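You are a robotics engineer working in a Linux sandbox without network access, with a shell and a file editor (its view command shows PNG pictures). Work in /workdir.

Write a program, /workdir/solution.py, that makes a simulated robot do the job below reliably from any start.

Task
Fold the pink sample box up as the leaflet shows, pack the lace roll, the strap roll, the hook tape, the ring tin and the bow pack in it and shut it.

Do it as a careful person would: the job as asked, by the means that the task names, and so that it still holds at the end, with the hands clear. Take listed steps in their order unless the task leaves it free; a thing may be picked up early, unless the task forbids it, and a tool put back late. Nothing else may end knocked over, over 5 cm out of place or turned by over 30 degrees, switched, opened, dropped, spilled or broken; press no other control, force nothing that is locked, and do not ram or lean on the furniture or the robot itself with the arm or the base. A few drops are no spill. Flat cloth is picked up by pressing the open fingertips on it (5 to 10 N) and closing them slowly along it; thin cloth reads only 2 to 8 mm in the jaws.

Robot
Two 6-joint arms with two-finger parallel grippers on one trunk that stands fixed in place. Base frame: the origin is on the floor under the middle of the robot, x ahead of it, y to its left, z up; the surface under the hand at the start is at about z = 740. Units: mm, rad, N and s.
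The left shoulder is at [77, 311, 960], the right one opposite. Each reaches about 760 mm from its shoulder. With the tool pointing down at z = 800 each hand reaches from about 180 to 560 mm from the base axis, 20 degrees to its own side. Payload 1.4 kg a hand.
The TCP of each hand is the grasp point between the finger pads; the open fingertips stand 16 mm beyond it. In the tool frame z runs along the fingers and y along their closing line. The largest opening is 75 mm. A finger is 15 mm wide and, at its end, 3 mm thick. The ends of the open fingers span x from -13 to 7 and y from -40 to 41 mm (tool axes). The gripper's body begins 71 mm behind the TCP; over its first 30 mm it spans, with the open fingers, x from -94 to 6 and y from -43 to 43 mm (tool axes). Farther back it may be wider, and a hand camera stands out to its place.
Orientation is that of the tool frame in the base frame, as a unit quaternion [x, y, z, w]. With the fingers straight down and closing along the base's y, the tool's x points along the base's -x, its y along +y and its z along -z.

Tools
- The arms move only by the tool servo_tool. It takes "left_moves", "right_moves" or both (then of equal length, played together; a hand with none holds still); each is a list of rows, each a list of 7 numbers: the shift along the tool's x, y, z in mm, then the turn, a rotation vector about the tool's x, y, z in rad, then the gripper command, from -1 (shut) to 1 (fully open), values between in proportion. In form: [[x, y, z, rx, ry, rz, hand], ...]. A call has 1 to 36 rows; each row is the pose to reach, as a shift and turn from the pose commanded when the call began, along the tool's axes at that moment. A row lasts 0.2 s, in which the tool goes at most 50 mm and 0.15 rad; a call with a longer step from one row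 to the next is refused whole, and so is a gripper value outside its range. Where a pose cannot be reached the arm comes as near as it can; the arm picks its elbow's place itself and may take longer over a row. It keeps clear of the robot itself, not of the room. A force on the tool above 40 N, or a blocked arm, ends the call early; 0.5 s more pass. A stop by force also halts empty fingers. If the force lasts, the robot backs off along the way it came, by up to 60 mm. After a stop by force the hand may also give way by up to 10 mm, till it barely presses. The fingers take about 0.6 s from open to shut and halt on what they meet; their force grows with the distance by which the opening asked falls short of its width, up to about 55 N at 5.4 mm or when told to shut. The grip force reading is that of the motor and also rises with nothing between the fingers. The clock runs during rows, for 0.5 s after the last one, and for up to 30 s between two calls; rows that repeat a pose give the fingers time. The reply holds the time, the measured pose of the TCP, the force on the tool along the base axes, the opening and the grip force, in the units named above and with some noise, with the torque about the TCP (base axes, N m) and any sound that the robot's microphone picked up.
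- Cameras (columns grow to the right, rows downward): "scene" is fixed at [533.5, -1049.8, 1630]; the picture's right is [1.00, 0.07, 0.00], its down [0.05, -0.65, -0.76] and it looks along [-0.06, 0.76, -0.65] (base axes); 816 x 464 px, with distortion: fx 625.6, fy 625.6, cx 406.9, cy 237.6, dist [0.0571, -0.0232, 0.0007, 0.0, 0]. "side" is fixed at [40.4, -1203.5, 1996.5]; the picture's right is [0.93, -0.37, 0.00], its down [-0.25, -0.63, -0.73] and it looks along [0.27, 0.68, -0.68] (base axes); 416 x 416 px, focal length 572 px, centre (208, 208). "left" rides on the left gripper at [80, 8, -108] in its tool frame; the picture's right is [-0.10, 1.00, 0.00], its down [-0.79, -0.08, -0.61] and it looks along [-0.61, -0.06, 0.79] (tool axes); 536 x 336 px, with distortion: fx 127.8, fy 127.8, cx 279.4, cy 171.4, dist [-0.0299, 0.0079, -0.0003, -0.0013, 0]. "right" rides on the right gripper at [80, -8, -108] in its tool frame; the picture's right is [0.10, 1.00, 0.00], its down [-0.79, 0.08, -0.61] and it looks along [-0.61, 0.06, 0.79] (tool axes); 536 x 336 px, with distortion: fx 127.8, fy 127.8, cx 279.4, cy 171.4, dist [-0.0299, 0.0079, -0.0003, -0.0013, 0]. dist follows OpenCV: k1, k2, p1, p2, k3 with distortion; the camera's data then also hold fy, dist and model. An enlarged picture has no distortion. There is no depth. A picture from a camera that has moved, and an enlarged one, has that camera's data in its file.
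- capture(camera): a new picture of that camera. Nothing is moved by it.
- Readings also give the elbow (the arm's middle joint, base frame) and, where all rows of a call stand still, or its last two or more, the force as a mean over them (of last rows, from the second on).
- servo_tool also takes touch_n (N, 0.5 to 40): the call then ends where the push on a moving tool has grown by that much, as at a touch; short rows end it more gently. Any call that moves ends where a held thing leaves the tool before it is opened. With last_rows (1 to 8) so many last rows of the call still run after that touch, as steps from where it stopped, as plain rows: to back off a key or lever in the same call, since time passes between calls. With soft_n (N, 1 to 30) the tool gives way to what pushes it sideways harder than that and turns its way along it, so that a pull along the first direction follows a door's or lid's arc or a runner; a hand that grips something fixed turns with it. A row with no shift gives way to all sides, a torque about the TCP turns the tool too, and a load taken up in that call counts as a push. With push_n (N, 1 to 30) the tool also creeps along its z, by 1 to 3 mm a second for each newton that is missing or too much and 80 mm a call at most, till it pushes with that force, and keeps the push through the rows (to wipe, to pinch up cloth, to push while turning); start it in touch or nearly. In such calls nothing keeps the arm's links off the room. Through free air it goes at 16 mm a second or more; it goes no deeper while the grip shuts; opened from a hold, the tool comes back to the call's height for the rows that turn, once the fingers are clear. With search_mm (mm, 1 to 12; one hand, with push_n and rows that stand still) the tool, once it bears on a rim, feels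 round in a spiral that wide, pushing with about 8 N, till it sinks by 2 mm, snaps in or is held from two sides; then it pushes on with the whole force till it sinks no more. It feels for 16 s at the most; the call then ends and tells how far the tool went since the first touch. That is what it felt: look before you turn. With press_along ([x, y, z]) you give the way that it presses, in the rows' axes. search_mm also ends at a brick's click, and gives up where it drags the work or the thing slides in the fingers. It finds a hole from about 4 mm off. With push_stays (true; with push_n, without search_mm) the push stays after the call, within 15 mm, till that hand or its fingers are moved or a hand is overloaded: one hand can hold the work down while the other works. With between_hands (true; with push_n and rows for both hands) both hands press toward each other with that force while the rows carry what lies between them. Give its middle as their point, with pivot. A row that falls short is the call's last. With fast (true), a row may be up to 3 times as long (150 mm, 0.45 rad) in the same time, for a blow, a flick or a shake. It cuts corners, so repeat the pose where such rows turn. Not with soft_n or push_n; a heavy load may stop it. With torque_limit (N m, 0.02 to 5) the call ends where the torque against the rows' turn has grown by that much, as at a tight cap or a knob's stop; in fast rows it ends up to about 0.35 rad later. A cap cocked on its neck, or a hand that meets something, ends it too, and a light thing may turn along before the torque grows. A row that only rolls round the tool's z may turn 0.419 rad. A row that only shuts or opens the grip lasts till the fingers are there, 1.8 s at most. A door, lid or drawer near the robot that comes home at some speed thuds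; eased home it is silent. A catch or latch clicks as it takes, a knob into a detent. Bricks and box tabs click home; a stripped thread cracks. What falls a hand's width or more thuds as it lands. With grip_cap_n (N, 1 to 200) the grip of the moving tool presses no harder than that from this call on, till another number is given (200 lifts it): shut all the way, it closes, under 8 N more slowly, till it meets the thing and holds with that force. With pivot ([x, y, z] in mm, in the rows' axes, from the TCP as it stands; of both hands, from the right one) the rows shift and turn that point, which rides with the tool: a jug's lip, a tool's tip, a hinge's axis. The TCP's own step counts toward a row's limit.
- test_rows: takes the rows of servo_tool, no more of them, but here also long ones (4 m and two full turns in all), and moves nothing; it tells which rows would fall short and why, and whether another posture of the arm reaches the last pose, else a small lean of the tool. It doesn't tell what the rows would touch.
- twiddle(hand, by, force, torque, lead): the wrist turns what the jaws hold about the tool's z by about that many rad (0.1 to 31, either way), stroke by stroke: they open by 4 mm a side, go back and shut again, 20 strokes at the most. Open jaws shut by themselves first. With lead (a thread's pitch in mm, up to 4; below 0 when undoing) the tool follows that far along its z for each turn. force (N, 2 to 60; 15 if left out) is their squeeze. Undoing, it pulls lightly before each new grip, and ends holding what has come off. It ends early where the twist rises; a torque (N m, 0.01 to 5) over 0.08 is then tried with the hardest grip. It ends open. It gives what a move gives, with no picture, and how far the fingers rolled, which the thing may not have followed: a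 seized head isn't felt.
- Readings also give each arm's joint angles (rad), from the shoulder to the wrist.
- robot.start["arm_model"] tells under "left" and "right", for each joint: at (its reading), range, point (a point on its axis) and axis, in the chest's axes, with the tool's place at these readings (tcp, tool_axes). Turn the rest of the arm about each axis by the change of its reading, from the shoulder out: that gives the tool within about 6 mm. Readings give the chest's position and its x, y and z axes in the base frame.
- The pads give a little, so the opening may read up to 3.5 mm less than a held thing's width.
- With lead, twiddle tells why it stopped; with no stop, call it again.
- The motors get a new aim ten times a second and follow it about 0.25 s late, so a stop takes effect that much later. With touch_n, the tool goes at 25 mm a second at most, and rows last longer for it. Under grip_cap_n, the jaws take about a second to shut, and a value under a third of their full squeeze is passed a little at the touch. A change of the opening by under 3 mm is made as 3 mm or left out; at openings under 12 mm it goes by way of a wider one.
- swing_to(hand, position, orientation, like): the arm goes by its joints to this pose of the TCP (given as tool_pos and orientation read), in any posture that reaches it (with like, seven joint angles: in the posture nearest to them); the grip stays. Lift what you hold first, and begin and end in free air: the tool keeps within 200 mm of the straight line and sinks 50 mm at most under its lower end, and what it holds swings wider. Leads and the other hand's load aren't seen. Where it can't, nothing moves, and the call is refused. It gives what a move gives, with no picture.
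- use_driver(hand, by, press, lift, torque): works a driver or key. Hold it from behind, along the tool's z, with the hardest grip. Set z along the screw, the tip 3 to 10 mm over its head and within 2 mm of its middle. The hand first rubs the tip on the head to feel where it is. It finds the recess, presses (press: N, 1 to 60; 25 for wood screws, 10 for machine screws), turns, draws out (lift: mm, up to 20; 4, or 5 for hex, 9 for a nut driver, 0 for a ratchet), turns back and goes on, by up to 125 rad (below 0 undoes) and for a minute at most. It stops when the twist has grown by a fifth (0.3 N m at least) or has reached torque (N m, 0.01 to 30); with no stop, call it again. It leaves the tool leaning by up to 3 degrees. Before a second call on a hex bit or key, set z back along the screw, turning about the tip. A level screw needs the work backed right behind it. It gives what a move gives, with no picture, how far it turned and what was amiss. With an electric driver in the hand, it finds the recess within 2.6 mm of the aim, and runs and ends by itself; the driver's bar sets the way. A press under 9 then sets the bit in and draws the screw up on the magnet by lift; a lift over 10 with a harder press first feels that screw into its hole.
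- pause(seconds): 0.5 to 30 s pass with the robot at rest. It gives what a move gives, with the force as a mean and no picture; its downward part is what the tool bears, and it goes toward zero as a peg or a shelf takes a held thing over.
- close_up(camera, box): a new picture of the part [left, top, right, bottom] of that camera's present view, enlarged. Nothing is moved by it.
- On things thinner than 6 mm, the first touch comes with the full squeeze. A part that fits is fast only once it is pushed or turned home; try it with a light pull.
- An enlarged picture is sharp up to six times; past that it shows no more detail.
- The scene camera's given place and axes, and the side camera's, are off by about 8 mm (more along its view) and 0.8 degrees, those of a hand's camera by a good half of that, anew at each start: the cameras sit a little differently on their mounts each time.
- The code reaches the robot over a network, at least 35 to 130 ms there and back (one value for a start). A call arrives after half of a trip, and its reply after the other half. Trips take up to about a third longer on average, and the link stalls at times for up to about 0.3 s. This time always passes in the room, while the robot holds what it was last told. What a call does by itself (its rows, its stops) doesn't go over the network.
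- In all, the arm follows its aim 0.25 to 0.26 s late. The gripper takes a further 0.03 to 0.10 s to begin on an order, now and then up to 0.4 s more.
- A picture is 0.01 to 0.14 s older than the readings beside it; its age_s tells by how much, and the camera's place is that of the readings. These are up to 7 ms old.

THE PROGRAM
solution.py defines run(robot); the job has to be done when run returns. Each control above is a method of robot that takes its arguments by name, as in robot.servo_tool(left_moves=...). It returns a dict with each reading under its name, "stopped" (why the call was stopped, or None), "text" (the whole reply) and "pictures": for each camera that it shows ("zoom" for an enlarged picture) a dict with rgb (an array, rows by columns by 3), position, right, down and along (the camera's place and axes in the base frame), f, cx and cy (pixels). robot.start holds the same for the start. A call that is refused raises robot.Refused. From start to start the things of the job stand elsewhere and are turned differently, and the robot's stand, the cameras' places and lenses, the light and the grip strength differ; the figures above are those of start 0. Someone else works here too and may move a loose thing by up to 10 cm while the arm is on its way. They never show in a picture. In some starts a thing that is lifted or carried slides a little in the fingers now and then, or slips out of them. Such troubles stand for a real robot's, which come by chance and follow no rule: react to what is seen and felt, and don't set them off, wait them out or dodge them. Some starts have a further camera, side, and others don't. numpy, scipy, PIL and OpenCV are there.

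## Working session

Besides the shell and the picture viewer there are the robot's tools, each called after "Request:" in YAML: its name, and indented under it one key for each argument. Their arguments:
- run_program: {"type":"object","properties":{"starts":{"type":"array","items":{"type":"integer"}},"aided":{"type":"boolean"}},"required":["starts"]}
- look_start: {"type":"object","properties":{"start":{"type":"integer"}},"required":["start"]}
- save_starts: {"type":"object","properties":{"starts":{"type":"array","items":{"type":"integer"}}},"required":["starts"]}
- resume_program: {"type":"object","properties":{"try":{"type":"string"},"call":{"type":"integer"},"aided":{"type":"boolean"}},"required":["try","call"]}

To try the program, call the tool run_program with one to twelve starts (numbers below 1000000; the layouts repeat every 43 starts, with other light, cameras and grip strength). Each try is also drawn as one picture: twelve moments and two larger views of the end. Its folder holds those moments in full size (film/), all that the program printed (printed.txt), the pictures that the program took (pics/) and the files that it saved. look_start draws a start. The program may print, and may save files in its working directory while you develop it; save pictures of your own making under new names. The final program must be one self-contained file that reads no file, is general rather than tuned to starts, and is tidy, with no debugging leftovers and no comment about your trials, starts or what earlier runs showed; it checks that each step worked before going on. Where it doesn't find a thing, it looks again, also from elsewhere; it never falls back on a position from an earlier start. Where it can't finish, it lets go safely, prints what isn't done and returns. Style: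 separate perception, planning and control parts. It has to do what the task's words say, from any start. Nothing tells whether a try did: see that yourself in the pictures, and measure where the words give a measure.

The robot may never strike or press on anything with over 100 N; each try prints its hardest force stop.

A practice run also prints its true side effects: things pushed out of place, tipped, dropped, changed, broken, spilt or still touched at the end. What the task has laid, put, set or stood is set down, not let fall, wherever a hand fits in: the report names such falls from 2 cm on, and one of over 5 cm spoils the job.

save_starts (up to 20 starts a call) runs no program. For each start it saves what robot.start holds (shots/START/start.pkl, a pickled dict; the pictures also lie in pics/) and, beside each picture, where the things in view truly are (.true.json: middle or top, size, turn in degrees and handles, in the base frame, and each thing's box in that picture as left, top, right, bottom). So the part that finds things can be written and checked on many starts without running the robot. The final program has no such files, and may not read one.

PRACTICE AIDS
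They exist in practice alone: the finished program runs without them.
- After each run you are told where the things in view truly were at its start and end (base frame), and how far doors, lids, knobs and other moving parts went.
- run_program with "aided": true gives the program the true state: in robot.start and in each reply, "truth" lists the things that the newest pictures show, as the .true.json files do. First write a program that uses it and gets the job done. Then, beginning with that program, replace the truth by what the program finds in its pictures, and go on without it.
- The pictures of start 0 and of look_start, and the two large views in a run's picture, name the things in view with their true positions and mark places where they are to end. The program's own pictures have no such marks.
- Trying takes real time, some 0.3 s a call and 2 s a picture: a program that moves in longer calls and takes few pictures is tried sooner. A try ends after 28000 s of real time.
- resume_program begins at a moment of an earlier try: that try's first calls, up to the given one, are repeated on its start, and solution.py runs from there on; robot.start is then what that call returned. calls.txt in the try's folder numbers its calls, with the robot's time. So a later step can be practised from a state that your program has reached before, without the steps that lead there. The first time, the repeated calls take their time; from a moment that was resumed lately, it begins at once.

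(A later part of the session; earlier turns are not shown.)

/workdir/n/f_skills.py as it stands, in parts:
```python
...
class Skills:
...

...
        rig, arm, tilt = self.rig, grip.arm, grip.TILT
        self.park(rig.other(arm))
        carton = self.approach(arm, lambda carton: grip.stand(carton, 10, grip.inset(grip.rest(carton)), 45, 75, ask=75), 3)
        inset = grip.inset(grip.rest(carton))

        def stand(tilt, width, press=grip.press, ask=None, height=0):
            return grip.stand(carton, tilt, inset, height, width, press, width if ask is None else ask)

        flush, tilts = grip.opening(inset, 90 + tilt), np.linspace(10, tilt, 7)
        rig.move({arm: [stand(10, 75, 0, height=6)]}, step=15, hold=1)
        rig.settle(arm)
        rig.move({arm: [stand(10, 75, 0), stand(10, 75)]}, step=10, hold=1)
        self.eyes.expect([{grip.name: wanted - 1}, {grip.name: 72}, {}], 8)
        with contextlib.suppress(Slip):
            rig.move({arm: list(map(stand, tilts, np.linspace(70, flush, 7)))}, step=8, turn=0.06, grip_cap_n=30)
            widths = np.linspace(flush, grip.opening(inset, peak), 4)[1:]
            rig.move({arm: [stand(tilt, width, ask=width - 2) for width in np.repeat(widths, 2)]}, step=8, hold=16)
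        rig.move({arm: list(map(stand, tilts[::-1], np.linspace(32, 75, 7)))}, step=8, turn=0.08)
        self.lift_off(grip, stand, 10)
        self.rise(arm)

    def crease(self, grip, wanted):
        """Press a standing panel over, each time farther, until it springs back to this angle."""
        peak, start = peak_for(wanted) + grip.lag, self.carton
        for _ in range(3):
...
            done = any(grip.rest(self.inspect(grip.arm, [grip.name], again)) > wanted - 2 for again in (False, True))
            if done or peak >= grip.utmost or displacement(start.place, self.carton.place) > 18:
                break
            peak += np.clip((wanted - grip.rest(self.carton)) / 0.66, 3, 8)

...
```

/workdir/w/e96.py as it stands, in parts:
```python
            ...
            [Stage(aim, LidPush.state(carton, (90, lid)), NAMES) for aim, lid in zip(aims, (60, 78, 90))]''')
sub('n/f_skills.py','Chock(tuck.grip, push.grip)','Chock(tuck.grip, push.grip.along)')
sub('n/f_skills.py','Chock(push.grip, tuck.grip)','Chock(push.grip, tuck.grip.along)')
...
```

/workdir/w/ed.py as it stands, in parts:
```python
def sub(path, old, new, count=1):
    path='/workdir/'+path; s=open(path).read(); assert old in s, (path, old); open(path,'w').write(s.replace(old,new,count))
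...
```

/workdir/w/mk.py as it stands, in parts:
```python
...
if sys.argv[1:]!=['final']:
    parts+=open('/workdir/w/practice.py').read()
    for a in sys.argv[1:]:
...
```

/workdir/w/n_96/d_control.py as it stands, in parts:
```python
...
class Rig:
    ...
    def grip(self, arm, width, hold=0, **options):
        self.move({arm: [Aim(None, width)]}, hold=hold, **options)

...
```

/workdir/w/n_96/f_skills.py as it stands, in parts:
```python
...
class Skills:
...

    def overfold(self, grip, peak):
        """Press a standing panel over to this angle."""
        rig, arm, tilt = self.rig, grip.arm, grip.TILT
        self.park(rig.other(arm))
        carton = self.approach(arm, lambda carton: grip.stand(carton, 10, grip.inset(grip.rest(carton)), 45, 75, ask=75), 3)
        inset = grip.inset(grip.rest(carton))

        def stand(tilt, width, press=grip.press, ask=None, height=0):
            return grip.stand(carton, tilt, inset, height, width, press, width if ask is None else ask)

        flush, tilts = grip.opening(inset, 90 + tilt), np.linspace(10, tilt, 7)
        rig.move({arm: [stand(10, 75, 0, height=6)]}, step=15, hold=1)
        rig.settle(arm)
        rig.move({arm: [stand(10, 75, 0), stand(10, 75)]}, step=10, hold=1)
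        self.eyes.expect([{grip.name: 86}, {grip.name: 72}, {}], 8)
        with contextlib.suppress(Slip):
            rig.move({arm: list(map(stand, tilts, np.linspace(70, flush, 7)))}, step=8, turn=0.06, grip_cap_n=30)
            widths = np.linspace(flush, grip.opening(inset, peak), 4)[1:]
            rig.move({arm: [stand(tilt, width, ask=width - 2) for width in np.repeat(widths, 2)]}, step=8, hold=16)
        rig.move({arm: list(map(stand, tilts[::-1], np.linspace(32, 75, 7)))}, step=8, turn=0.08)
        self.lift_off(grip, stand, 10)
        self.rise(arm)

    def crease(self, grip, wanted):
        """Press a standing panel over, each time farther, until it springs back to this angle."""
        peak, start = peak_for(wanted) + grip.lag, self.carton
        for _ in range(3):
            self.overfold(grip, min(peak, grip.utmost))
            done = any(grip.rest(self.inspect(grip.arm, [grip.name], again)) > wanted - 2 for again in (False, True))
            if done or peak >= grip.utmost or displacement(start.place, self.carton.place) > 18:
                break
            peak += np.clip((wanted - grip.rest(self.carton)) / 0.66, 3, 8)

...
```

```bash
cd /workdir; cat > w/e97.py <<'E'
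import sys; sys.path.insert(0,'/workdir/w')
from ed import sub
sub('n/f_skills.py','''    def overfold(self, grip, peak):
        """Press a standing panel over to this angle."""''','''    def overfold(self, grip, peak, wanted):
        """Press a standing panel over to a peak, from which it should spring back to the wanted angle."""''')
sub('n/f_skills.py','[{grip.name: 86}, {grip.name: 72}, {}]','[{grip.name: wanted - 1}, {grip.name: 72}, {}]')
sub('n/f_skills.py','self.overfold(grip, min(peak, grip.utmost))','self.overfold(grip, min(peak, grip.utmost), wanted)')
E
python3 w/e97.py; python3 w/mk.py; time bash w/mocks.sh 2 15 16 19; for s in 2 15 16 19; do echo "== $s"; grep -E "^cpu|FAILED|Traceback|Error|TROUBLE" w/mocks/$s.txt | head -5; grep -E ">> (raise_panel .*(wing|flap)|crease .*wing|shut_lid|draw)" w/mocks/$s.txt | sed -E 's/.*>> //; s/name=|side=|Straddle|Overfold//g' | cut -c1-120 | tail -n 9; done
```

```text
== 2
cpu 129.96461272239685 calls 655 looks 74
draw Clasp(l left side -1 lean=0 along=30) cost 0.0
raise_panel (l lid flap 1 lean=0 along=-28.0) 56 101.87878787878788 cost 0.2
raise_panel (l left lid wing 1 lean=6 along=25) 55 128 cost 0.8
crease (l left lid wing 1 lean=0 along=0) 94 cost 0.1
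draw Clasp(r left side 1 lean=0 along=0) cost 0.0
raise_panel (l right lid wing 1 lean=0 along=0) 55 128 cost 0.0
crease (l right lid wing 1 lean=0 along=12.5) 94 cost 0.0
draw Clasp(l left side -1 lean=0 along=0) cost 0.0
shut_lid LidPush(l back wall 1 lean=8 along=25) Tuck(r front wall -1 lean=-8 along=30) cost 2.0
== 15
cpu 129.52170634269714 calls 653 looks 74
draw Clasp(l left side 1 lean=-20 along=0) cost 0.0
raise_panel (r lid flap -1 lean=0 along=0) 56 101.87878787878788 cost 0.1
raise_panel (r right lid wing -1 lean=12 along=-25) 55 128 cost 1.5
crease (r right lid wing -1 lean=0 along=0) 94 cost 0.0
draw Clasp(l front wall 1 lean=-10 along=0) cost 0.0
raise_panel (r left lid wing -1 lean=0 along=0) 55 128 cost 0.0
crease (r left lid wing -1 lean=0 along=-12.5) 94 cost 0.0
draw Clasp(l right side -1 lean=0 along=0) cost 0.0
shut_lid LidPush(r back wall -1 lean=8 along=-25) Tuck(l front wall 1 lean=-8 along=-30) cost 2.0
== 16
cpu 142.55168437957764 calls 691 looks 78
draw Clasp(l left side 1 lean=0 along=0) cost 0.0
raise_panel (r lid flap -1 lean=0 along=0) 56 101.87878787878788 cost 0.2
raise_panel (r left lid wing -1 lean=12 along=0) 55 128 cost 2.0
crease (r left lid wing -1 lean=8 along=0) 94 cost 1.7
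draw Clasp(l front wall 1 lean=-10 along=0) cost 0.0
raise_panel (r right lid wing 1 lean=0 along=0) 55 128 cost 0.1
crease (r right lid wing 1 lean=0 along=0) 94 cost 0.1
draw Clasp(l right side -1 lean=-10 along=0) cost 0.2
shut_lid LidPush(r back wall -1 lean=8 along=-25) Tuck(l front wall 1 lean=0 along=-30) cost 1.7
== 19
cpu 83.35022616386414 calls 731 looks 77
draw Clasp(r right side 1 lean=0 along=0) cost 0.0
raise_panel (r lid flap -1 lean=0 along=0) 56 101.87878787878788 cost 0.1
raise_panel (r left lid wing -1 lean=12 along=-12.5) 55 128 cost 1.7
crease (r left lid wing -1 lean=8 along=-12.5) 94 cost 1.5
draw Clasp(l right side -1 lean=0 along=0) cost 0.0
raise_panel (r right lid wing 1 lean=0 along=0) 55 128 cost 0.1
crease (r right lid wing 1 lean=0 along=0) 94 cost 0.1
draw Clasp(l right side -1 lean=-10 along=0) cost 0.2
shut_lid LidPush(r back wall -1 lean=8 along=-25) Tuck(l front wall 1 lean=0 along=-30) cost 1.6
real	4m33.573s
user	6m56.723s
sys	1m6.051s
```

```bash
cd /workdir; for r in 082 086 096 097; do for d in runs/${r}_start*; do echo "$(basename $d) sol $(date -r $d/solution.py +%H:%M) log $(date -r $d/log.txt +%H:%M) first-pic $(date -r $d/pics/$(ls -tr $d/pics | head -1) +%H:%M) calls $(wc -l < $d/calls.txt)"; done; done; cp -r n w/n_98; du -sh runs; df -h /workdir | tail -1
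```

```text
082_start0 sol 07:42 log 08:23 first-pic 00:00 calls 1123
082_start1 sol 07:42 log 08:44 first-pic 00:00 calls 1674
082_start2 sol 07:42 log 07:54 first-pic 00:00 calls 460
082_start3 sol 07:42 log 08:28 first-pic 00:00 calls 1248
082_start4 sol 07:42 log 08:28 first-pic 00:00 calls 1287
082_start5 sol 07:42 log 08:21 first-pic 00:00 calls 1083
082_start6 sol 07:42 log 08:22 first-pic 00:00 calls 1077
082_start7 sol 07:42 log 08:21 first-pic 00:00 calls 1097
086_start10 sol 09:44 log 10:23 first-pic 00:00 calls 956
086_start11 sol 09:44 log 10:31 first-pic 00:00 calls 1168
086_start12 sol 09:44 log 10:30 first-pic 00:00 calls 1236
086_start13 sol 09:44 log 10:38 first-pic 00:00 calls 1274
086_start14 sol 09:44 log 10:28 first-pic 00:00 calls 1086
086_start2 sol 09:44 log 10:22 first-pic 00:00 calls 805
086_start8 sol 09:44 log 10:31 first-pic 00:00 calls 1196
086_start9 sol 09:44 log 10:30 first-pic 00:00 calls 1176
096_start15 sol 17:17 log 18:09 first-pic 00:00 calls 1237
096_start16 sol 17:18 log 18:31 first-pic 00:00 calls 1462
096_start17 sol 17:17 log 18:16 first-pic 00:00 calls 1446
096_start18 sol 17:17 log 18:04 first-pic 00:00 calls 1047
096_start19 sol 17:17 log 18:41 first-pic 00:00 calls 1754
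096_start2 sol 17:18 log 18:16 first-pic 00:00 calls 1008
096_start8 sol 17:18 log 18:07 first-pic 00:00 calls 1135
097_start16 sol 21:23 log 21:40 first-pic 00:00 calls 568
097_start19 sol 21:23 log 21:35 first-pic 00:00 calls 358
097_start2 sol 21:23 log 21:32 first-pic 00:00 calls 305
5.0G	runs
/dev/vda        252G  6.5G   75G   8% /
```

Request:
run_program:
  starts: [20,21,22,23,24,25,26,27,28,29,30,31]
  aided: false

```text
start 20: the program ran to its end; ended at 1850 s after 965 calls; force stops 0; side effects: none; picture: runs/098_start20/film.png
truly, at the start (base frame, mm): pink sample box middle [456.0, 200.0, 741.0], turned -177.0 degrees; lace roll middle [396.0, 506.0, 752.0], turned 145.0 degrees; pink sample box inside top [456.0, 198.0, 743.0], turned -177.0 degrees; strap roll middle [616.0, 513.0, 749.0], turned 12.0 degrees; hook tape middle [358.0, -190.0, 754.0], turned -76.0 degrees; ring tin middle [432.0, -274.0, 750.0], turned 134.0 degrees; bow pack middle [628.0, -212.0, 751.0], turned 131.0 degrees; pink sample box right front ear middle [326.0, 299.0, 741.0], turned to -0.0 degrees (shut 90.0, open 0.0); pink sample box right lid wing middle [354.0, -13.0, 741.0], turned to 0.0 degrees (shut 90.0, open 0.0); pink sample box right side middle [332.0, 193.0, 741.0], turned to 0.0 degrees (shut 90.0, open 0.0); pink sample box front wall middle [450.0, 304.0, 741.0], turned to -0.0 degrees (shut 90.0, open 0.0); pink sample box wall top middle [449.0, 330.0, 741.0], turned to -0.0 degrees (shut 90.0, open 0.0); pink sample box lid flap middle [473.0, -98.0, 741.0], turned to 0.0 degrees (shut 90.0, open 0.0); pink sample box inner wall middle [447.0, 355.0, 741.0], turned to 0.0 degrees (shut 90.0, open 0.0); pink sample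 box lid middle [468.0, -3.0, 741.0], turned to 0.0 degrees (shut 90.0, open 0.0); pink sample box right back ear middle [338.0, 89.0, 741.0], turned to 0.0 degrees (shut 90.0, open 0.0)
truly, at the end (base frame, mm): pink sample box middle [480.0, 102.0, 741.0], turned 140.0 degrees; lace roll middle [414.0, 112.0, 755.0], turned -176.0 degrees; pink sample box inside top [479.0, 101.0, 743.0], turned 140.0 degrees; strap roll middle [548.0, 93.0, 752.0], turned 32.0 degrees; hook tape middle [461.0, 168.0, 757.0], turned 63.0 degrees; ring tin middle [478.0, 101.0, 753.0], turned -149.0 degrees; bow pack middle [302.0, -92.0, 751.0], turned 133.0 degrees; pink sample box wall top middle [531.0, 162.0, 787.0], turned to 80.2 degrees (shut 90.0, open 0.0); pink sample box inner wall middle [528.0, 159.0, 766.0], turned to 98.7 degrees (shut 90.0, open 0.0); pink sample box front wall middle [533.0, 165.0, 764.0], turned to 89.4 degrees (shut 90.0, open 0.0); pink sample box back wall middle [417.0, 27.0, 757.0], turned to 43.5 degrees (shut 90.0, open 0.0); pink sample box right side middle [402.0, 168.0, 764.0], turned to 88.7 degrees (shut 90.0, open 0.0); pink sample box left side middle [558.0, 37.0, 764.0], turned to 89.5 degrees (shut 90.0, open 0.0); pink sample box right back ear middle [371.0, 91.0, 765.0], turned to 87.9 degrees (shut 90.0, open 0.0); pink sample box left back ear middle [488.0, -8.0, 764.0], turned to 87.4 degrees (shut 90.0, open 0.0); pink sample box right front ear middle [475.0, 210.0, 765.0], turned to 89.6 degrees (shut 90.0, open 0.0)
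truly, parts that move: pink sample box right front ear turns from 90 (shut) to 0 (open) degrees: -0 at the start, -19.3 to 142 on the way, 89.6 at the end; pink sample box right lid wing turns from 90 (shut) to 0 (open) degrees: 0 at the start, 0 to 167.1 on the way, 95.6 at the end; pink sample box right side turns from 90 (shut) to 0 (open) degrees: 0 at the start, 0 to 144.9 on the way, 88.7 at the end; pink sample box front wall turns from 90 (shut) to 0 (open) degrees: -0 at the start, -0.1 to 91.1 on the way, 89.4 at the end; pink sample box wall top turns from 90 (shut) to 0 (open) degrees: -0 at the start, -0 to 97.5 on the way, 80.2 at the end; pink sample box lid flap turns from 90 (shut) to 0 (open) degrees: 0 at the start, 0 to 109.9 on the way, 59.2 at the end; pink sample box inner wall turns from 90 (shut) to 0 (open) degrees: 0 at the start, 0 to 110.5 on the way, 98.7 at the end; pink sample box lid turns from 90 (shut) to 0 (open) degrees: 0 at the start, -0.8 to 16.7 on the way, 5 at the end
packing the bow pack: the fingers have missed the bow pack; trying again
packing the ring tin: a move fell short: stopped in row 2 (right hand): the held thing left the tool; the commanded pose is now the measured one; trying again
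965/1849s FAILED packing the bow pack Trouble('the hands cannot get it into the box')

start 21: the program ran to its end; ended at 1434 s after 731 calls; force stops 0; side effects: none; picture: runs/098_start21/film.png
truly, at the start (base frame, mm): pink sample box middle [298.0, 187.0, 741.0], turned -173.0 degrees; lace roll middle [258.0, 454.0, 752.0], turned -117.0 degrees; pink sample box inside top [298.0, 185.0, 743.0], turned -173.0 degrees; strap roll middle [477.0, 378.0, 749.0], turned 24.0 degrees; hook tape middle [327.0, -234.0, 754.0], turned 71.0 degrees; ring tin middle [476.0, -129.0, 750.0], turned -45.0 degrees; bow pack middle [239.0, -217.0, 751.0], turned -36.0 degrees; pink sample box lid middle [322.0, -15.0, 741.0], turned to 0.0 degrees (shut 90.0, open 0.0); pink sample box front wall middle [286.0, 290.0, 741.0], turned to -0.0 degrees (shut 90.0, open 0.0); pink sample box right lid wing middle [209.0, -32.0, 741.0], turned to 0.0 degrees (shut 90.0, open 0.0); pink sample box lid flap middle [333.0, -109.0, 741.0], turned to 0.0 degrees (shut 90.0, open 0.0); pink sample box wall top middle [282.0, 316.0, 741.0], turned to -0.0 degrees (shut 90.0, open 0.0); pink sample box left side middle [421.0, 202.0, 741.0], turned to 0.0 degrees (shut 90.0, open 0.0); pink sample box left front ear middle [408.0, 307.0, 741.0], turned to -0.0 degrees (shut 90.0, open 0.0); pink sample box inner wall middle [279.0, 341.0, 741.0], turned to 0.0 degrees (shut 90.0, open 0.0); pink sample box back wall middle [310.0, 83.0, 741.0], turned to -0.0 degrees (shut 90.0, open 0.0)
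truly, at the end (base frame, mm): pink sample box middle [394.0, 41.0, 742.0], turned -178.0 degrees; lace roll middle [258.0, 454.0, 752.0], turned -117.0 degrees; pink sample box inside top [394.0, 39.0, 743.0], turned -178.0 degrees; strap roll middle [477.0, 378.0, 749.0], turned 24.0 degrees; hook tape middle [337.0, -337.0, 754.0], turned 50.0 degrees; ring tin middle [543.0, -361.0, 750.0], turned -65.0 degrees; bow pack middle [429.0, -364.0, 751.0], turned 2.0 degrees; pink sample box right front ear middle [316.0, 121.0, 767.0], turned to 80.7 degrees (shut 90.0, open 0.0); pink sample box inner wall middle [388.0, 195.0, 752.0], turned to -0.2 degrees (shut 90.0, open 0.0); pink sample box right lid wing middle [287.0, -169.0, 742.0], turned to 0.0 degrees (shut 90.0, open 0.0); pink sample box lid flap middle [405.0, -257.0, 742.0], turned to 0.0 degrees (shut 90.0, open 0.0); pink sample box lid middle [401.0, -162.0, 741.0], turned to 0.0 degrees (shut 90.0, open 0.0); pink sample box wall top middle [389.0, 171.0, 743.0], turned to 21.0 degrees (shut 90.0, open 0.0); pink sample box front wall middle [390.0, 145.0, 742.0], turned to -0.0 degrees (shut 90.0, open 0.0); pink sample box right back ear middle [319.0, -41.0, 766.0], turned to 86.9 degrees (shut 90.0, open 0.0); pink sample box left front ear middle [465.0, 126.0, 765.0], turned to 80.9 degrees (shut 90.0, open 0.0)
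truly, parts that move: pink sample box lid turns from 90 (shut) to 0 (open) degrees: 0 at the start, -0.1 to 0.2 on the way, 0 at the end; pink sample box front wall turns from 90 (shut) to 0 (open) degrees: -0 at the start, -0.4 to 0.2 on the way, -0 at the end; pink sample box right lid wing turns from 90 (shut) to 0 (open) degrees: 0 at the start, 0 to 0 on the way, 0 at the end; pink sample box lid flap turns from 90 (shut) to 0 (open) degrees: 0 at the start, 0 to 0 on the way, 0 at the end; pink sample box wall top turns from 90 (shut) to 0 (open) degrees: -0 at the start, -0.2 to 50.2 on the way, 21 at the end; pink sample box left side turns from 90 (shut) to 0 (open) degrees: 0 at the start, 0 to 150.2 on the way, 88.3 at the end; pink sample box left front ear turns from 90 (shut) to 0 (open) degrees: -0 at the start, -34.1 to 142.9 on the way, 80.9 at the end; pink sample box inner wall turns from 90 (shut) to 0 (open) degrees: 0 at the start, -0.8 to 13.2 on the way, -0.2 at the end
locking the front wall: the hands cannot get at it; trying again
locking the front wall: the hands cannot get at it; trying again
locking the front wall: the hands cannot get at it; trying again
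locking the front wall: the hands cannot get at it; trying again
locking the front wall: the hands cannot get at it; trying again
locking the front wall: the hands cannot get at it; trying again
731/1433s FAILED locking the front wall Trouble('it does not stay as it should')

start 22: the program ran to its end; ended at 1978 s after 1051 calls; force stops 0; side effects: none; picture: runs/098_start22/film.png
truly, at the start (base frame, mm): pink sample box middle [481.0, 231.0, 741.0], turned 156.0 degrees; lace roll middle [474.0, 493.0, 752.0], turned 155.0 degrees; pink sample box inside top [481.0, 229.0, 743.0], turned 156.0 degrees; strap roll middle [562.0, 514.0, 749.0], turned -87.0 degrees; hook tape middle [437.0, -195.0, 754.0], turned 77.0 degrees; ring tin middle [590.0, -107.0, 750.0], turned -80.0 degrees; bow pack middle [563.0, -253.0, 751.0], turned 58.0 degrees; pink sample box right front ear middle [410.0, 378.0, 741.0], turned to -0.0 degrees (shut 90.0, open 0.0); pink sample box right side middle [367.0, 281.0, 741.0], turned to 0.0 degrees (shut 90.0, open 0.0); pink sample box inner wall middle [544.0, 373.0, 741.0], turned to 0.0 degrees (shut 90.0, open 0.0); pink sample box wall top middle [533.0, 350.0, 741.0], turned to -0.0 degrees (shut 90.0, open 0.0); pink sample box front wall middle [523.0, 326.0, 741.0], turned to -0.0 degrees (shut 90.0, open 0.0); pink sample box lid flap middle [362.0, -42.0, 741.0], turned to 0.0 degrees (shut 90.0, open 0.0)
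truly, at the end (base frame, mm): pink sample box middle [463.0, 126.0, 741.0], turned 169.0 degrees; lace roll middle [413.0, 168.0, 755.0], turned 165.0 degrees; pink sample box inside top [463.0, 124.0, 743.0], turned 169.0 degrees; strap roll middle [522.0, 147.0, 752.0], turned -17.0 degrees; hook tape middle [507.0, 77.0, 757.0], turned -173.0 degrees; ring tin middle [460.0, 121.0, 753.0], turned -130.0 degrees; bow pack middle [399.0, 101.0, 754.0], turned -10.0 degrees; pink sample box right front ear middle [406.0, 216.0, 764.0], turned to 89.6 degrees (shut 90.0, open 0.0); pink sample box wall top middle [477.0, 203.0, 787.0], turned to 83.7 degrees (shut 90.0, open 0.0); pink sample box right side middle [363.0, 144.0, 764.0], turned to 89.9 degrees (shut 90.0, open 0.0); pink sample box right lid wing middle [368.0, 139.0, 767.0], turned to 94.0 degrees (shut 90.0, open 0.0); pink sample box front wall middle [478.0, 206.0, 764.0], turned to 89.4 degrees (shut 90.0, open 0.0); pink sample box inner wall middle [477.0, 199.0, 765.0], turned to 95.3 degrees (shut 90.0, open 0.0); pink sample box lid flap middle [476.0, 195.0, 765.0], turned to 85.6 degrees (shut 90.0, open 0.0); pink sample box lid middle [462.0, 119.0, 785.0], turned to 94.0 degrees (shut 90.0, open 0.0); pink sample box left front ear middle [549.0, 189.0, 764.0], turned to 89.6 degrees (shut 90.0, open 0.0)
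truly, parts that move: pink sample box right front ear turns from 90 (shut) to 0 (open) degrees: -0 at the start, -34 to 140 on the way, 89.6 at the end; pink sample box right side turns from 90 (shut) to 0 (open) degrees: 0 at the start, 0 to 150.3 on the way, 89.9 at the end; pink sample box inner wall turns from 90 (shut) to 0 (open) degrees: 0 at the start, -0.2 to 110.3 on the way, 95.3 at the end; pink sample box wall top turns from 90 (shut) to 0 (open) degrees: -0 at the start, -0 to 97.2 on the way, 83.7 at the end; pink sample box front wall turns from 90 (shut) to 0 (open) degrees: -0 at the start, -0.8 to 91.1 on the way, 89.4 at the end; pink sample box lid flap turns from 90 (shut) to 0 (open) degrees: 0 at the start, 0 to 116.1 on the way, 85.6 at the end; pink sample box right back ear turns from 90 (shut) to 0 (open) degrees: 0 at the start, -34.5 to 154.2 on the way, 89.4 at the end; pink sample box right lid wing turns from 90 (shut) to 0 (open) degrees: 0 at the start, 0 to 167.6 on the way, 94 at the end
1051/1978s FINISHED

start 23: the program ran to its end; ended at 1886 s after 1030 calls; force stops 0; side effects: none; picture: runs/098_start23/film.png
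truly, at the start (base frame, mm): pink sample box middle [457.0, 207.0, 741.0], turned -173.0 degrees; lace roll middle [366.0, 512.0, 752.0], turned -134.0 degrees; pink sample box inside top [457.0, 206.0, 743.0], turned -173.0 degrees; strap roll middle [574.0, 433.0, 749.0], turned -2.0 degrees; hook tape middle [369.0, -221.0, 754.0], turned -15.0 degrees; ring tin middle [623.0, -260.0, 750.0], turned -153.0 degrees; bow pack middle [484.0, -202.0, 751.0], turned 120.0 degrees; pink sample box right side middle [333.0, 193.0, 741.0], turned to 0.0 degrees (shut 90.0, open 0.0); pink sample box right back ear middle [346.0, 90.0, 741.0], turned to 0.0 degrees (shut 90.0, open 0.0); pink sample box right front ear middle [321.0, 299.0, 741.0], turned to -0.0 degrees (shut 90.0, open 0.0); pink sample box back wall middle [469.0, 104.0, 741.0], turned to -0.0 degrees (shut 90.0, open 0.0); pink sample box front wall middle [445.0, 311.0, 741.0], turned to -0.0 degrees (shut 90.0, open 0.0); pink sample box right lid wing middle [367.0, -11.0, 741.0], turned to 0.0 degrees (shut 90.0, open 0.0); pink sample box wall top middle [442.0, 337.0, 741.0], turned to -0.0 degrees (shut 90.0, open 0.0); pink sample box inner wall middle [439.0, 362.0, 741.0], turned to 0.0 degrees (shut 90.0, open 0.0); pink sample box lid middle [480.0, 5.0, 741.0], turned to 0.0 degrees (shut 90.0, open 0.0)
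truly, at the end (base frame, mm): pink sample box middle [414.0, 88.0, 741.0], turned 160.0 degrees; lace roll middle [370.0, 136.0, 755.0], turned -135.0 degrees; pink sample box inside top [414.0, 87.0, 743.0], turned 160.0 degrees; strap roll middle [473.0, 99.0, 752.0], turned 57.0 degrees; hook tape middle [451.0, 35.0, 757.0], turned 103.0 degrees; ring tin middle [418.0, 94.0, 753.0], turned -174.0 degrees; bow pack middle [352.0, 73.0, 754.0], turned 160.0 degrees; pink sample box right front ear middle [372.0, 187.0, 764.0], turned to 89.6 degrees (shut 90.0, open 0.0); pink sample box right side middle [318.0, 123.0, 764.0], turned to 89.4 degrees (shut 90.0, open 0.0); pink sample box wall top middle [441.0, 162.0, 787.0], turned to 84.6 degrees (shut 90.0, open 0.0); pink sample box right lid wing middle [322.0, 117.0, 769.0], turned to 93.5 degrees (shut 90.0, open 0.0); pink sample box front wall middle [442.0, 165.0, 764.0], turned to 89.4 degrees (shut 90.0, open 0.0); pink sample box inner wall middle [440.0, 159.0, 765.0], turned to 94.4 degrees (shut 90.0, open 0.0); pink sample box lid flap middle [438.0, 154.0, 767.0], turned to 86.4 degrees (shut 90.0, open 0.0); pink sample box lid middle [412.0, 82.0, 786.0], turned to 93.2 degrees (shut 90.0, open 0.0); pink sample box right back ear middle [316.0, 41.0, 764.0], turned to 89.4 degrees (shut 90.0, open 0.0)
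truly, parts that move: pink sample box right side turns from 90 (shut) to 0 (open) degrees: 0 at the start, 0 to 139.3 on the way, 89.4 at the end; pink sample box right back ear turns from 90 (shut) to 0 (open) degrees: 0 at the start, -10.2 to 153.6 on the way, 89.4 at the end; pink sample box right front ear turns from 90 (shut) to 0 (open) degrees: -0 at the start, -10.2 to 142.6 on the way, 89.6 at the end; pink sample box back wall turns from 90 (shut) to 0 (open) degrees: -0 at the start, -0.8 to 90.6 on the way, 87.3 at the end; pink sample box front wall turns from 90 (shut) to 0 (open) degrees: -0 at the start, -0.4 to 91.9 on the way, 89.4 at the end; pink sample box right lid wing turns from 90 (shut) to 0 (open) degrees: 0 at the start, 0 to 166 on the way, 93.5 at the end; pink sample box wall top turns from 90 (shut) to 0 (open) degrees: -0 at the start, -0.2 to 97.7 on the way, 84.6 at the end; pink sample box inner wall turns from 90 (shut) to 0 (open) degrees: 0 at the start, 0 to 110.1 on the way, 94.4 at the end
1030/1885s FINISHED

start 24: the program ran to its end; ended at 2086 s after 1129 calls; force stops 0; side effects: none; picture: runs/098_start24/film.png
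truly, at the start (base frame, mm): pink sample box middle [386.0, -9.0, 741.0], turned 152.0 degrees; lace roll middle [312.0, 321.0, 752.0], turned 99.0 degrees; pink sample box inside top [386.0, -10.0, 743.0], turned 152.0 degrees; strap roll middle [519.0, 239.0, 749.0], turned -164.0 degrees; hook tape middle [375.0, -417.0, 754.0], turned 99.0 degrees; ring tin middle [514.0, -335.0, 750.0], turned -47.0 degrees; bow pack middle [561.0, -245.0, 751.0], turned -8.0 degrees; pink sample box left lid wing middle [391.0, -244.0, 741.0], turned to 0.0 degrees (shut 90.0, open 0.0); pink sample box lid middle [291.0, -188.0, 741.0], turned to -0.0 degrees (shut 90.0, open 0.0); pink sample box lid flap middle [247.0, -272.0, 741.0], turned to 0.0 degrees (shut 90.0, open 0.0); pink sample box left back ear middle [447.0, -158.0, 741.0], turned to 0.0 degrees (shut 90.0, open 0.0); pink sample box back wall middle [338.0, -101.0, 741.0], turned to -0.0 degrees (shut 90.0, open 0.0); pink sample box right lid wing middle [189.0, -137.0, 741.0], turned to 0.0 degrees (shut 90.0, open 0.0); pink sample box left side middle [496.0, -67.0, 741.0], turned to 0.0 degrees (shut 90.0, open 0.0); pink sample box right back ear middle [228.0, -42.0, 741.0], turned to 0.0 degrees (shut 90.0, open 0.0); pink sample box right front ear middle [327.0, 144.0, 741.0], turned to -0.0 degrees (shut 90.0, open 0.0)
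truly, at the end (base frame, mm): pink sample box middle [415.0, 41.0, 741.0], turned 168.0 degrees; lace roll middle [361.0, 83.0, 755.0], turned 147.0 degrees; pink sample box inside top [414.0, 39.0, 743.0], turned 168.0 degrees; strap roll middle [461.0, 0.0, 752.0], turned 26.0 degrees; hook tape middle [476.0, 63.0, 757.0], turned -133.0 degrees; ring tin middle [416.0, 66.0, 753.0], turned -156.0 degrees; bow pack middle [355.0, 16.0, 754.0], turned -12.0 degrees; pink sample box right front ear middle [359.0, 132.0, 764.0], turned to 89.6 degrees (shut 90.0, open 0.0); pink sample box wall top middle [431.0, 118.0, 787.0], turned to 81.0 degrees (shut 90.0, open 0.0); pink sample box front wall middle [431.0, 121.0, 764.0], turned to 89.4 degrees (shut 90.0, open 0.0); pink sample box inner wall middle [430.0, 114.0, 765.0], turned to 98.0 degrees (shut 90.0, open 0.0); pink sample box lid flap middle [429.0, 109.0, 768.0], turned to 86.7 degrees (shut 90.0, open 0.0); pink sample box right side middle [315.0, 61.0, 764.0], turned to 89.7 degrees (shut 90.0, open 0.0); pink sample box right lid wing middle [320.0, 56.0, 769.0], turned to 92.8 degrees (shut 90.0, open 0.0); pink sample box left front ear middle [502.0, 102.0, 764.0], turned to 89.6 degrees (shut 90.0, open 0.0)
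truly, parts that move: pink sample box left lid wing turns from 90 (shut) to 0 (open) degrees: 0 at the start, 0 to 168 on the way, 95.6 at the end; pink sample box lid turns from 90 (shut) to 0 (open) degrees: -0 at the start, -0.5 to 92.9 on the way, 92.9 at the end; pink sample box lid flap turns from 90 (shut) to 0 (open) degrees: 0 at the start, 0 to 129.1 on the way, 86.7 at the end; pink sample box left back ear turns from 90 (shut) to 0 (open) degrees: 0 at the start, -26.7 to 153.5 on the way, 90.1 at the end; pink sample box back wall turns from 90 (shut) to 0 (open) degrees: -0 at the start, -0.9 to 90.6 on the way, 87.2 at the end; pink sample box right lid wing turns from 90 (shut) to 0 (open) degrees: 0 at the start, 0 to 164.3 on the way, 92.8 at the end; pink sample box left side turns from 90 (shut) to 0 (open) degrees: 0 at the start, 0 to 147.5 on the way, 88.9 at the end; pink sample box right back ear turns from 90 (shut) to 0 (open) degrees: 0 at the start, -30.3 to 153.7 on the way, 89.4 at the end
bending up the left lid wing: a move fell short: stopped in row 18 (right hand): the arm was blocked (hand on something outside); the commanded pose is now the measured one; trying again
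1129/2085s FINISHED

start 25: the program ran to its end; ended at 1992 s after 1107 calls; force stops 0; side effects: none; picture: runs/098_start25/film.png
truly, at the start (base frame, mm): pink sample box middle [349.0, 51.0, 741.0], turned -171.0 degrees; lace roll middle [288.0, 319.0, 752.0], turned -145.0 degrees; pink sample box inside top [350.0, 50.0, 743.0], turned -171.0 degrees; strap roll middle [450.0, 278.0, 749.0], turned 16.0 degrees; hook tape middle [322.0, -452.0, 754.0], turned -8.0 degrees; ring tin middle [538.0, -329.0, 750.0], turned 152.0 degrees; bow pack middle [258.0, -332.0, 751.0], turned -121.0 degrees; pink sample box right lid wing middle [270.0, -171.0, 741.0], turned to 0.0 degrees (shut 90.0, open 0.0); pink sample box right front ear middle [210.0, 136.0, 741.0], turned to -0.0 degrees (shut 90.0, open 0.0); pink sample box right side middle [227.0, 31.0, 741.0], turned to 0.0 degrees (shut 90.0, open 0.0); pink sample box lid middle [383.0, -149.0, 741.0], turned to 0.0 degrees (shut 90.0, open 0.0); pink sample box right back ear middle [244.0, -71.0, 741.0], turned to 0.0 degrees (shut 90.0, open 0.0); pink sample box front wall middle [332.0, 154.0, 741.0], turned to -0.0 degrees (shut 90.0, open 0.0); pink sample box wall top middle [328.0, 180.0, 741.0], turned to -0.0 degrees (shut 90.0, open 0.0); pink sample box back wall middle [366.0, -52.0, 741.0], turned to -0.0 degrees (shut 90.0, open 0.0); pink sample box lid flap middle [398.0, -243.0, 741.0], turned to 0.0 degrees (shut 90.0, open 0.0)
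truly, at the end (base frame, mm): pink sample box middle [397.0, 82.0, 741.0], turned 179.0 degrees; lace roll middle [343.0, 115.0, 755.0], turned -125.0 degrees; pink sample box inside top [397.0, 80.0, 743.0], turned 179.0 degrees; strap roll middle [452.0, 111.0, 752.0], turned 37.0 degrees; hook tape middle [449.0, 43.0, 757.0], turned 152.0 degrees; ring tin middle [409.0, 85.0, 753.0], turned 51.0 degrees; bow pack middle [342.0, 48.0, 754.0], turned 179.0 degrees; pink sample box right front ear middle [326.0, 161.0, 763.0], turned to 89.6 degrees (shut 90.0, open 0.0); pink sample box wall top middle [398.0, 160.0, 787.0], turned to 83.7 degrees (shut 90.0, open 0.0); pink sample box front wall middle [398.0, 164.0, 764.0], turned to 89.4 degrees (shut 90.0, open 0.0); pink sample box inner wall middle [398.0, 156.0, 765.0], turned to 95.4 degrees (shut 90.0, open 0.0); pink sample box lid flap middle [398.0, 152.0, 762.0], turned to 84.6 degrees (shut 90.0, open 0.0); pink sample box left front ear middle [471.0, 159.0, 764.0], turned to 89.6 degrees (shut 90.0, open 0.0); pink sample box right side middle [296.0, 83.0, 764.0], turned to 91.2 degrees (shut 90.0, open 0.0); pink sample box right lid wing middle [301.0, 78.0, 766.0], turned to 93.7 degrees (shut 90.0, open 0.0); pink sample box lid middle [397.0, 75.0, 783.0], turned to 95.1 degrees (shut 90.0, open 0.0)
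truly, parts that move: pink sample box right lid wing turns from 90 (shut) to 0 (open) degrees: 0 at the start, 0 to 165.6 on the way, 93.7 at the end; pink sample box right front ear turns from 90 (shut) to 0 (open) degrees: -0 at the start, -24.6 to 142.7 on the way, 89.6 at the end; pink sample box right side turns from 90 (shut) to 0 (open) degrees: 0 at the start, 0 to 147 on the way, 91.2 at the end; pink sample box lid turns from 90 (shut) to 0 (open) degrees: 0 at the start, -0.6 to 95.1 on the way, 95.1 at the end; pink sample box right back ear turns from 90 (shut) to 0 (open) degrees: 0 at the start, -25 to 152.8 on the way, 90 at the end; pink sample box front wall turns from 90 (shut) to 0 (open) degrees: -0 at the start, -0.5 to 90.6 on the way, 89.4 at the end; pink sample box wall top turns from 90 (shut) to 0 (open) degrees: -0 at the start, -0 to 97.4 on the way, 83.7 at the end; pink sample box back wall turns from 90 (shut) to 0 (open) degrees: -0 at the start, -1 to 90.6 on the way, 87.4 at the end
bending up the left lid wing: a move fell short: stopped in row 16 (right hand): the arm was blocked (hand on something outside); the commanded pose is now the measured one; trying again
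bending up the left lid wing: a move fell short: stopped in row 15 (right hand): the arm was blocked (hand on something outside); the commanded pose is now the measured one; trying again
1107/1991s FINISHED

start 26: the program ran to its end; ended at 1815 s after 1002 calls; force stops 0; side effects: none; picture: runs/098_start26/film.png
truly, at the start (base frame, mm): pink sample box middle [414.0, -44.0, 741.0], turned 160.0 degrees; lace roll middle [421.0, 236.0, 752.0], turned 99.0 degrees; pink sample box inside top [413.0, -45.0, 743.0], turned 160.0 degrees; strap roll middle [611.0, 216.0, 749.0], turned -18.0 degrees; hook tape middle [431.0, -389.0, 754.0], turned 114.0 degrees; ring tin middle [526.0, -325.0, 750.0], turned -153.0 degrees; bow pack middle [697.0, -325.0, 751.0], turned 16.0 degrees; pink sample box right side middle [297.0, -1.0, 741.0], turned to 0.0 degrees (shut 90.0, open 0.0); pink sample box right front ear middle [334.0, 99.0, 741.0], turned to -0.0 degrees (shut 90.0, open 0.0); pink sample box right back ear middle [262.0, -98.0, 741.0], turned to 0.0 degrees (shut 90.0, open 0.0); pink sample box front wall middle [450.0, 54.0, 741.0], turned to -0.0 degrees (shut 90.0, open 0.0); pink sample box wall top middle [459.0, 78.0, 741.0], turned to -0.0 degrees (shut 90.0, open 0.0); pink sample box inner wall middle [468.0, 102.0, 741.0], turned to -0.0 degrees (shut 90.0, open 0.0); pink sample box back wall middle [378.0, -142.0, 741.0], turned to -0.0 degrees (shut 90.0, open 0.0); pink sample box right lid wing middle [235.0, -198.0, 741.0], turned to 0.0 degrees (shut 90.0, open 0.0); pink sample box lid flap middle [311.0, -323.0, 741.0], turned to 0.0 degrees (shut 90.0, open 0.0)
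truly, at the end (base frame, mm): pink sample box middle [478.0, 104.0, 741.0], turned 147.0 degrees; lace roll middle [413.0, 105.0, 755.0], turned -173.0 degrees; pink sample box inside top [477.0, 103.0, 743.0], turned 147.0 degrees; strap roll middle [540.0, 102.0, 752.0], turned 8.0 degrees; hook tape middle [448.0, 159.0, 757.0], turned -59.0 degrees; ring tin middle [474.0, 103.0, 753.0], turned 174.0 degrees; bow pack middle [697.0, -325.0, 751.0], turned 16.0 degrees; pink sample box wall top middle [520.0, 170.0, 787.0], turned to 89.0 degrees (shut 90.0, open 0.0); pink sample box inner wall middle [518.0, 167.0, 765.0], turned to 90.0 degrees (shut 90.0, open 0.0); pink sample box front wall middle [522.0, 173.0, 764.0], turned to 89.3 degrees (shut 90.0, open 0.0); pink sample box right side middle [392.0, 159.0, 764.0], turned to 89.4 degrees (shut 90.0, open 0.0); pink sample box back wall middle [424.0, 22.0, 757.0], turned to 43.3 degrees (shut 90.0, open 0.0); pink sample box right back ear middle [371.0, 79.0, 764.0], turned to 87.5 degrees (shut 90.0, open 0.0); pink sample box left side middle [563.0, 49.0, 764.0], turned to 89.9 degrees (shut 90.0, open 0.0); pink sample box right front ear middle [459.0, 210.0, 764.0], turned to 89.6 degrees (shut 90.0, open 0.0); pink sample box left back ear middle [498.0, -4.0, 764.0], turned to 87.4 degrees (shut 90.0, open 0.0)
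truly, parts that move: pink sample box right side turns from 90 (shut) to 0 (open) degrees: 0 at the start, 0 to 147.4 on the way, 89.4 at the end; pink sample box right front ear turns from 90 (shut) to 0 (open) degrees: -0 at the start, -25.7 to 143 on the way, 89.6 at the end; pink sample box right back ear turns from 90 (shut) to 0 (open) degrees: 0 at the start, -26 to 153.3 on the way, 87.5 at the end; pink sample box front wall turns from 90 (shut) to 0 (open) degrees: -0 at the start, -1.3 to 91 on the way, 89.3 at the end; pink sample box wall top turns from 90 (shut) to 0 (open) degrees: -0 at the start, -0 to 97.6 on the way, 89 at the end; pink sample box inner wall turns from 90 (shut) to 0 (open) degrees: -0 at the start, -0.3 to 110 on the way, 90 at the end; pink sample box back wall turns from 90 (shut) to 0 (open) degrees: -0 at the start, -3.3 to 90.6 on the way, 43.3 at the end; pink sample box right lid wing turns from 90 (shut) to 0 (open) degrees: 0 at the start, 0 to 166.3 on the way, 94.7 at the end
bending up the left side: a move fell short: stopped in row 6 (right hand): the arm was blocked (hand on something outside); the commanded pose is now the measured one; trying again
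folding in the left front ear: the fingers have missed the card; trying again
1002/1814s FAILED packing the bow pack Trouble('the hands cannot get it into the box')

start 27: the program ran to its end; ended at 2038 s after 1105 calls; force stops 1, the hardest at 40 N; side effects: none; picture: runs/098_start27/film.png
truly, at the start (base frame, mm): pink sample box middle [421.0, 125.0, 741.0], turned 147.0 degrees; lace roll middle [337.0, 379.0, 752.0], turned 40.0 degrees; pink sample box inside top [420.0, 124.0, 743.0], turned 147.0 degrees; strap roll middle [492.0, 503.0, 749.0], turned 161.0 degrees; hook tape middle [546.0, -359.0, 754.0], turned 141.0 degrees; ring tin middle [343.0, -280.0, 750.0], turned -21.0 degrees; bow pack middle [515.0, -154.0, 751.0], turned 57.0 degrees; pink sample box right side middle [317.0, 193.0, 741.0], turned to 0.0 degrees (shut 90.0, open 0.0); pink sample box right front ear middle [375.0, 282.0, 741.0], turned to -0.0 degrees (shut 90.0, open 0.0); pink sample box right back ear middle [260.0, 106.0, 741.0], turned to 0.0 degrees (shut 90.0, open 0.0); pink sample box front wall middle [478.0, 213.0, 741.0], turned to -0.0 degrees (shut 90.0, open 0.0); pink sample box back wall middle [364.0, 38.0, 741.0], turned to -0.0 degrees (shut 90.0, open 0.0); pink sample box wall top middle [492.0, 234.0, 741.0], turned to -0.0 degrees (shut 90.0, open 0.0); pink sample box inner wall middle [506.0, 256.0, 741.0], turned to -0.0 degrees (shut 90.0, open 0.0); pink sample box left side middle [525.0, 58.0, 741.0], turned to 0.0 degrees (shut 90.0, open 0.0); pink sample box right lid wing middle [213.0, 15.0, 741.0], turned to 0.0 degrees (shut 90.0, open 0.0)
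truly, at the end (base frame, mm): pink sample box middle [417.0, 74.0, 741.0], turned 169.0 degrees; lace roll middle [354.0, 48.0, 755.0], turned 131.0 degrees; pink sample box inside top [417.0, 73.0, 743.0], turned 169.0 degrees; strap roll middle [367.0, 114.0, 752.0], turned 153.0 degrees; hook tape middle [474.0, 90.0, 757.0], turned -88.0 degrees; ring tin middle [417.0, 73.0, 753.0], turned -31.0 degrees; bow pack middle [463.0, 26.0, 754.0], turned 81.0 degrees; pink sample box right front ear middle [361.0, 166.0, 764.0], turned to 89.6 degrees (shut 90.0, open 0.0); pink sample box wall top middle [432.0, 151.0, 787.0], turned to 82.2 degrees (shut 90.0, open 0.0); pink sample box front wall middle [433.0, 155.0, 764.0], turned to 89.4 degrees (shut 90.0, open 0.0); pink sample box inner wall middle [432.0, 148.0, 765.0], turned to 96.8 degrees (shut 90.0, open 0.0); pink sample box lid flap middle [431.0, 143.0, 765.0], turned to 85.9 degrees (shut 90.0, open 0.0); pink sample box right side middle [317.0, 94.0, 764.0], turned to 89.7 degrees (shut 90.0, open 0.0); pink sample box right lid wing middle [322.0, 89.0, 768.0], turned to 92.2 degrees (shut 90.0, open 0.0); pink sample box lid middle [416.0, 68.0, 785.0], turned to 93.7 degrees (shut 90.0, open 0.0); pink sample box left front ear middle [504.0, 137.0, 764.0], turned to 89.6 degrees (shut 90.0, open 0.0)
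truly, parts that move: pink sample box right side turns from 90 (shut) to 0 (open) degrees: 0 at the start, 0 to 142.5 on the way, 89.7 at the end; pink sample box right front ear turns from 90 (shut) to 0 (open) degrees: -0 at the start, -13.6 to 142.6 on the way, 89.6 at the end; pink sample box right back ear turns from 90 (shut) to 0 (open) degrees: 0 at the start, -13.9 to 153.3 on the way, 89.4 at the end; pink sample box front wall turns from 90 (shut) to 0 (open) degrees: -0 at the start, -0.1 to 90 on the way, 89.4 at the end; pink sample box back wall turns from 90 (shut) to 0 (open) degrees: -0 at the start, -0.4 to 90.6 on the way, 87.3 at the end; pink sample box wall top turns from 90 (shut) to 0 (open) degrees: -0 at the start, -0 to 97.5 on the way, 82.2 at the end; pink sample box inner wall turns from 90 (shut) to 0 (open) degrees: -0 at the start, -0.8 to 110.2 on the way, 96.8 at the end; pink sample box left side turns from 90 (shut) to 0 (open) degrees: 0 at the start, 0 to 148.9 on the way, 89.6 at the end
bending up the lid flap: a move fell short: stopped in row 8 (right hand): the force on the tool passed its limit at 40 N (the readings are from after the stop); the commanded pose is now the measured one; trying again
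packing the bow pack: the bow pack is not where it should be; trying again
1105/2038s FINISHED

start 28: the program ran to its end; ended at 2460 s after 1357 calls; force stops 1, the hardest at 40 N; side effects: none; picture: runs/098_start28/film.png
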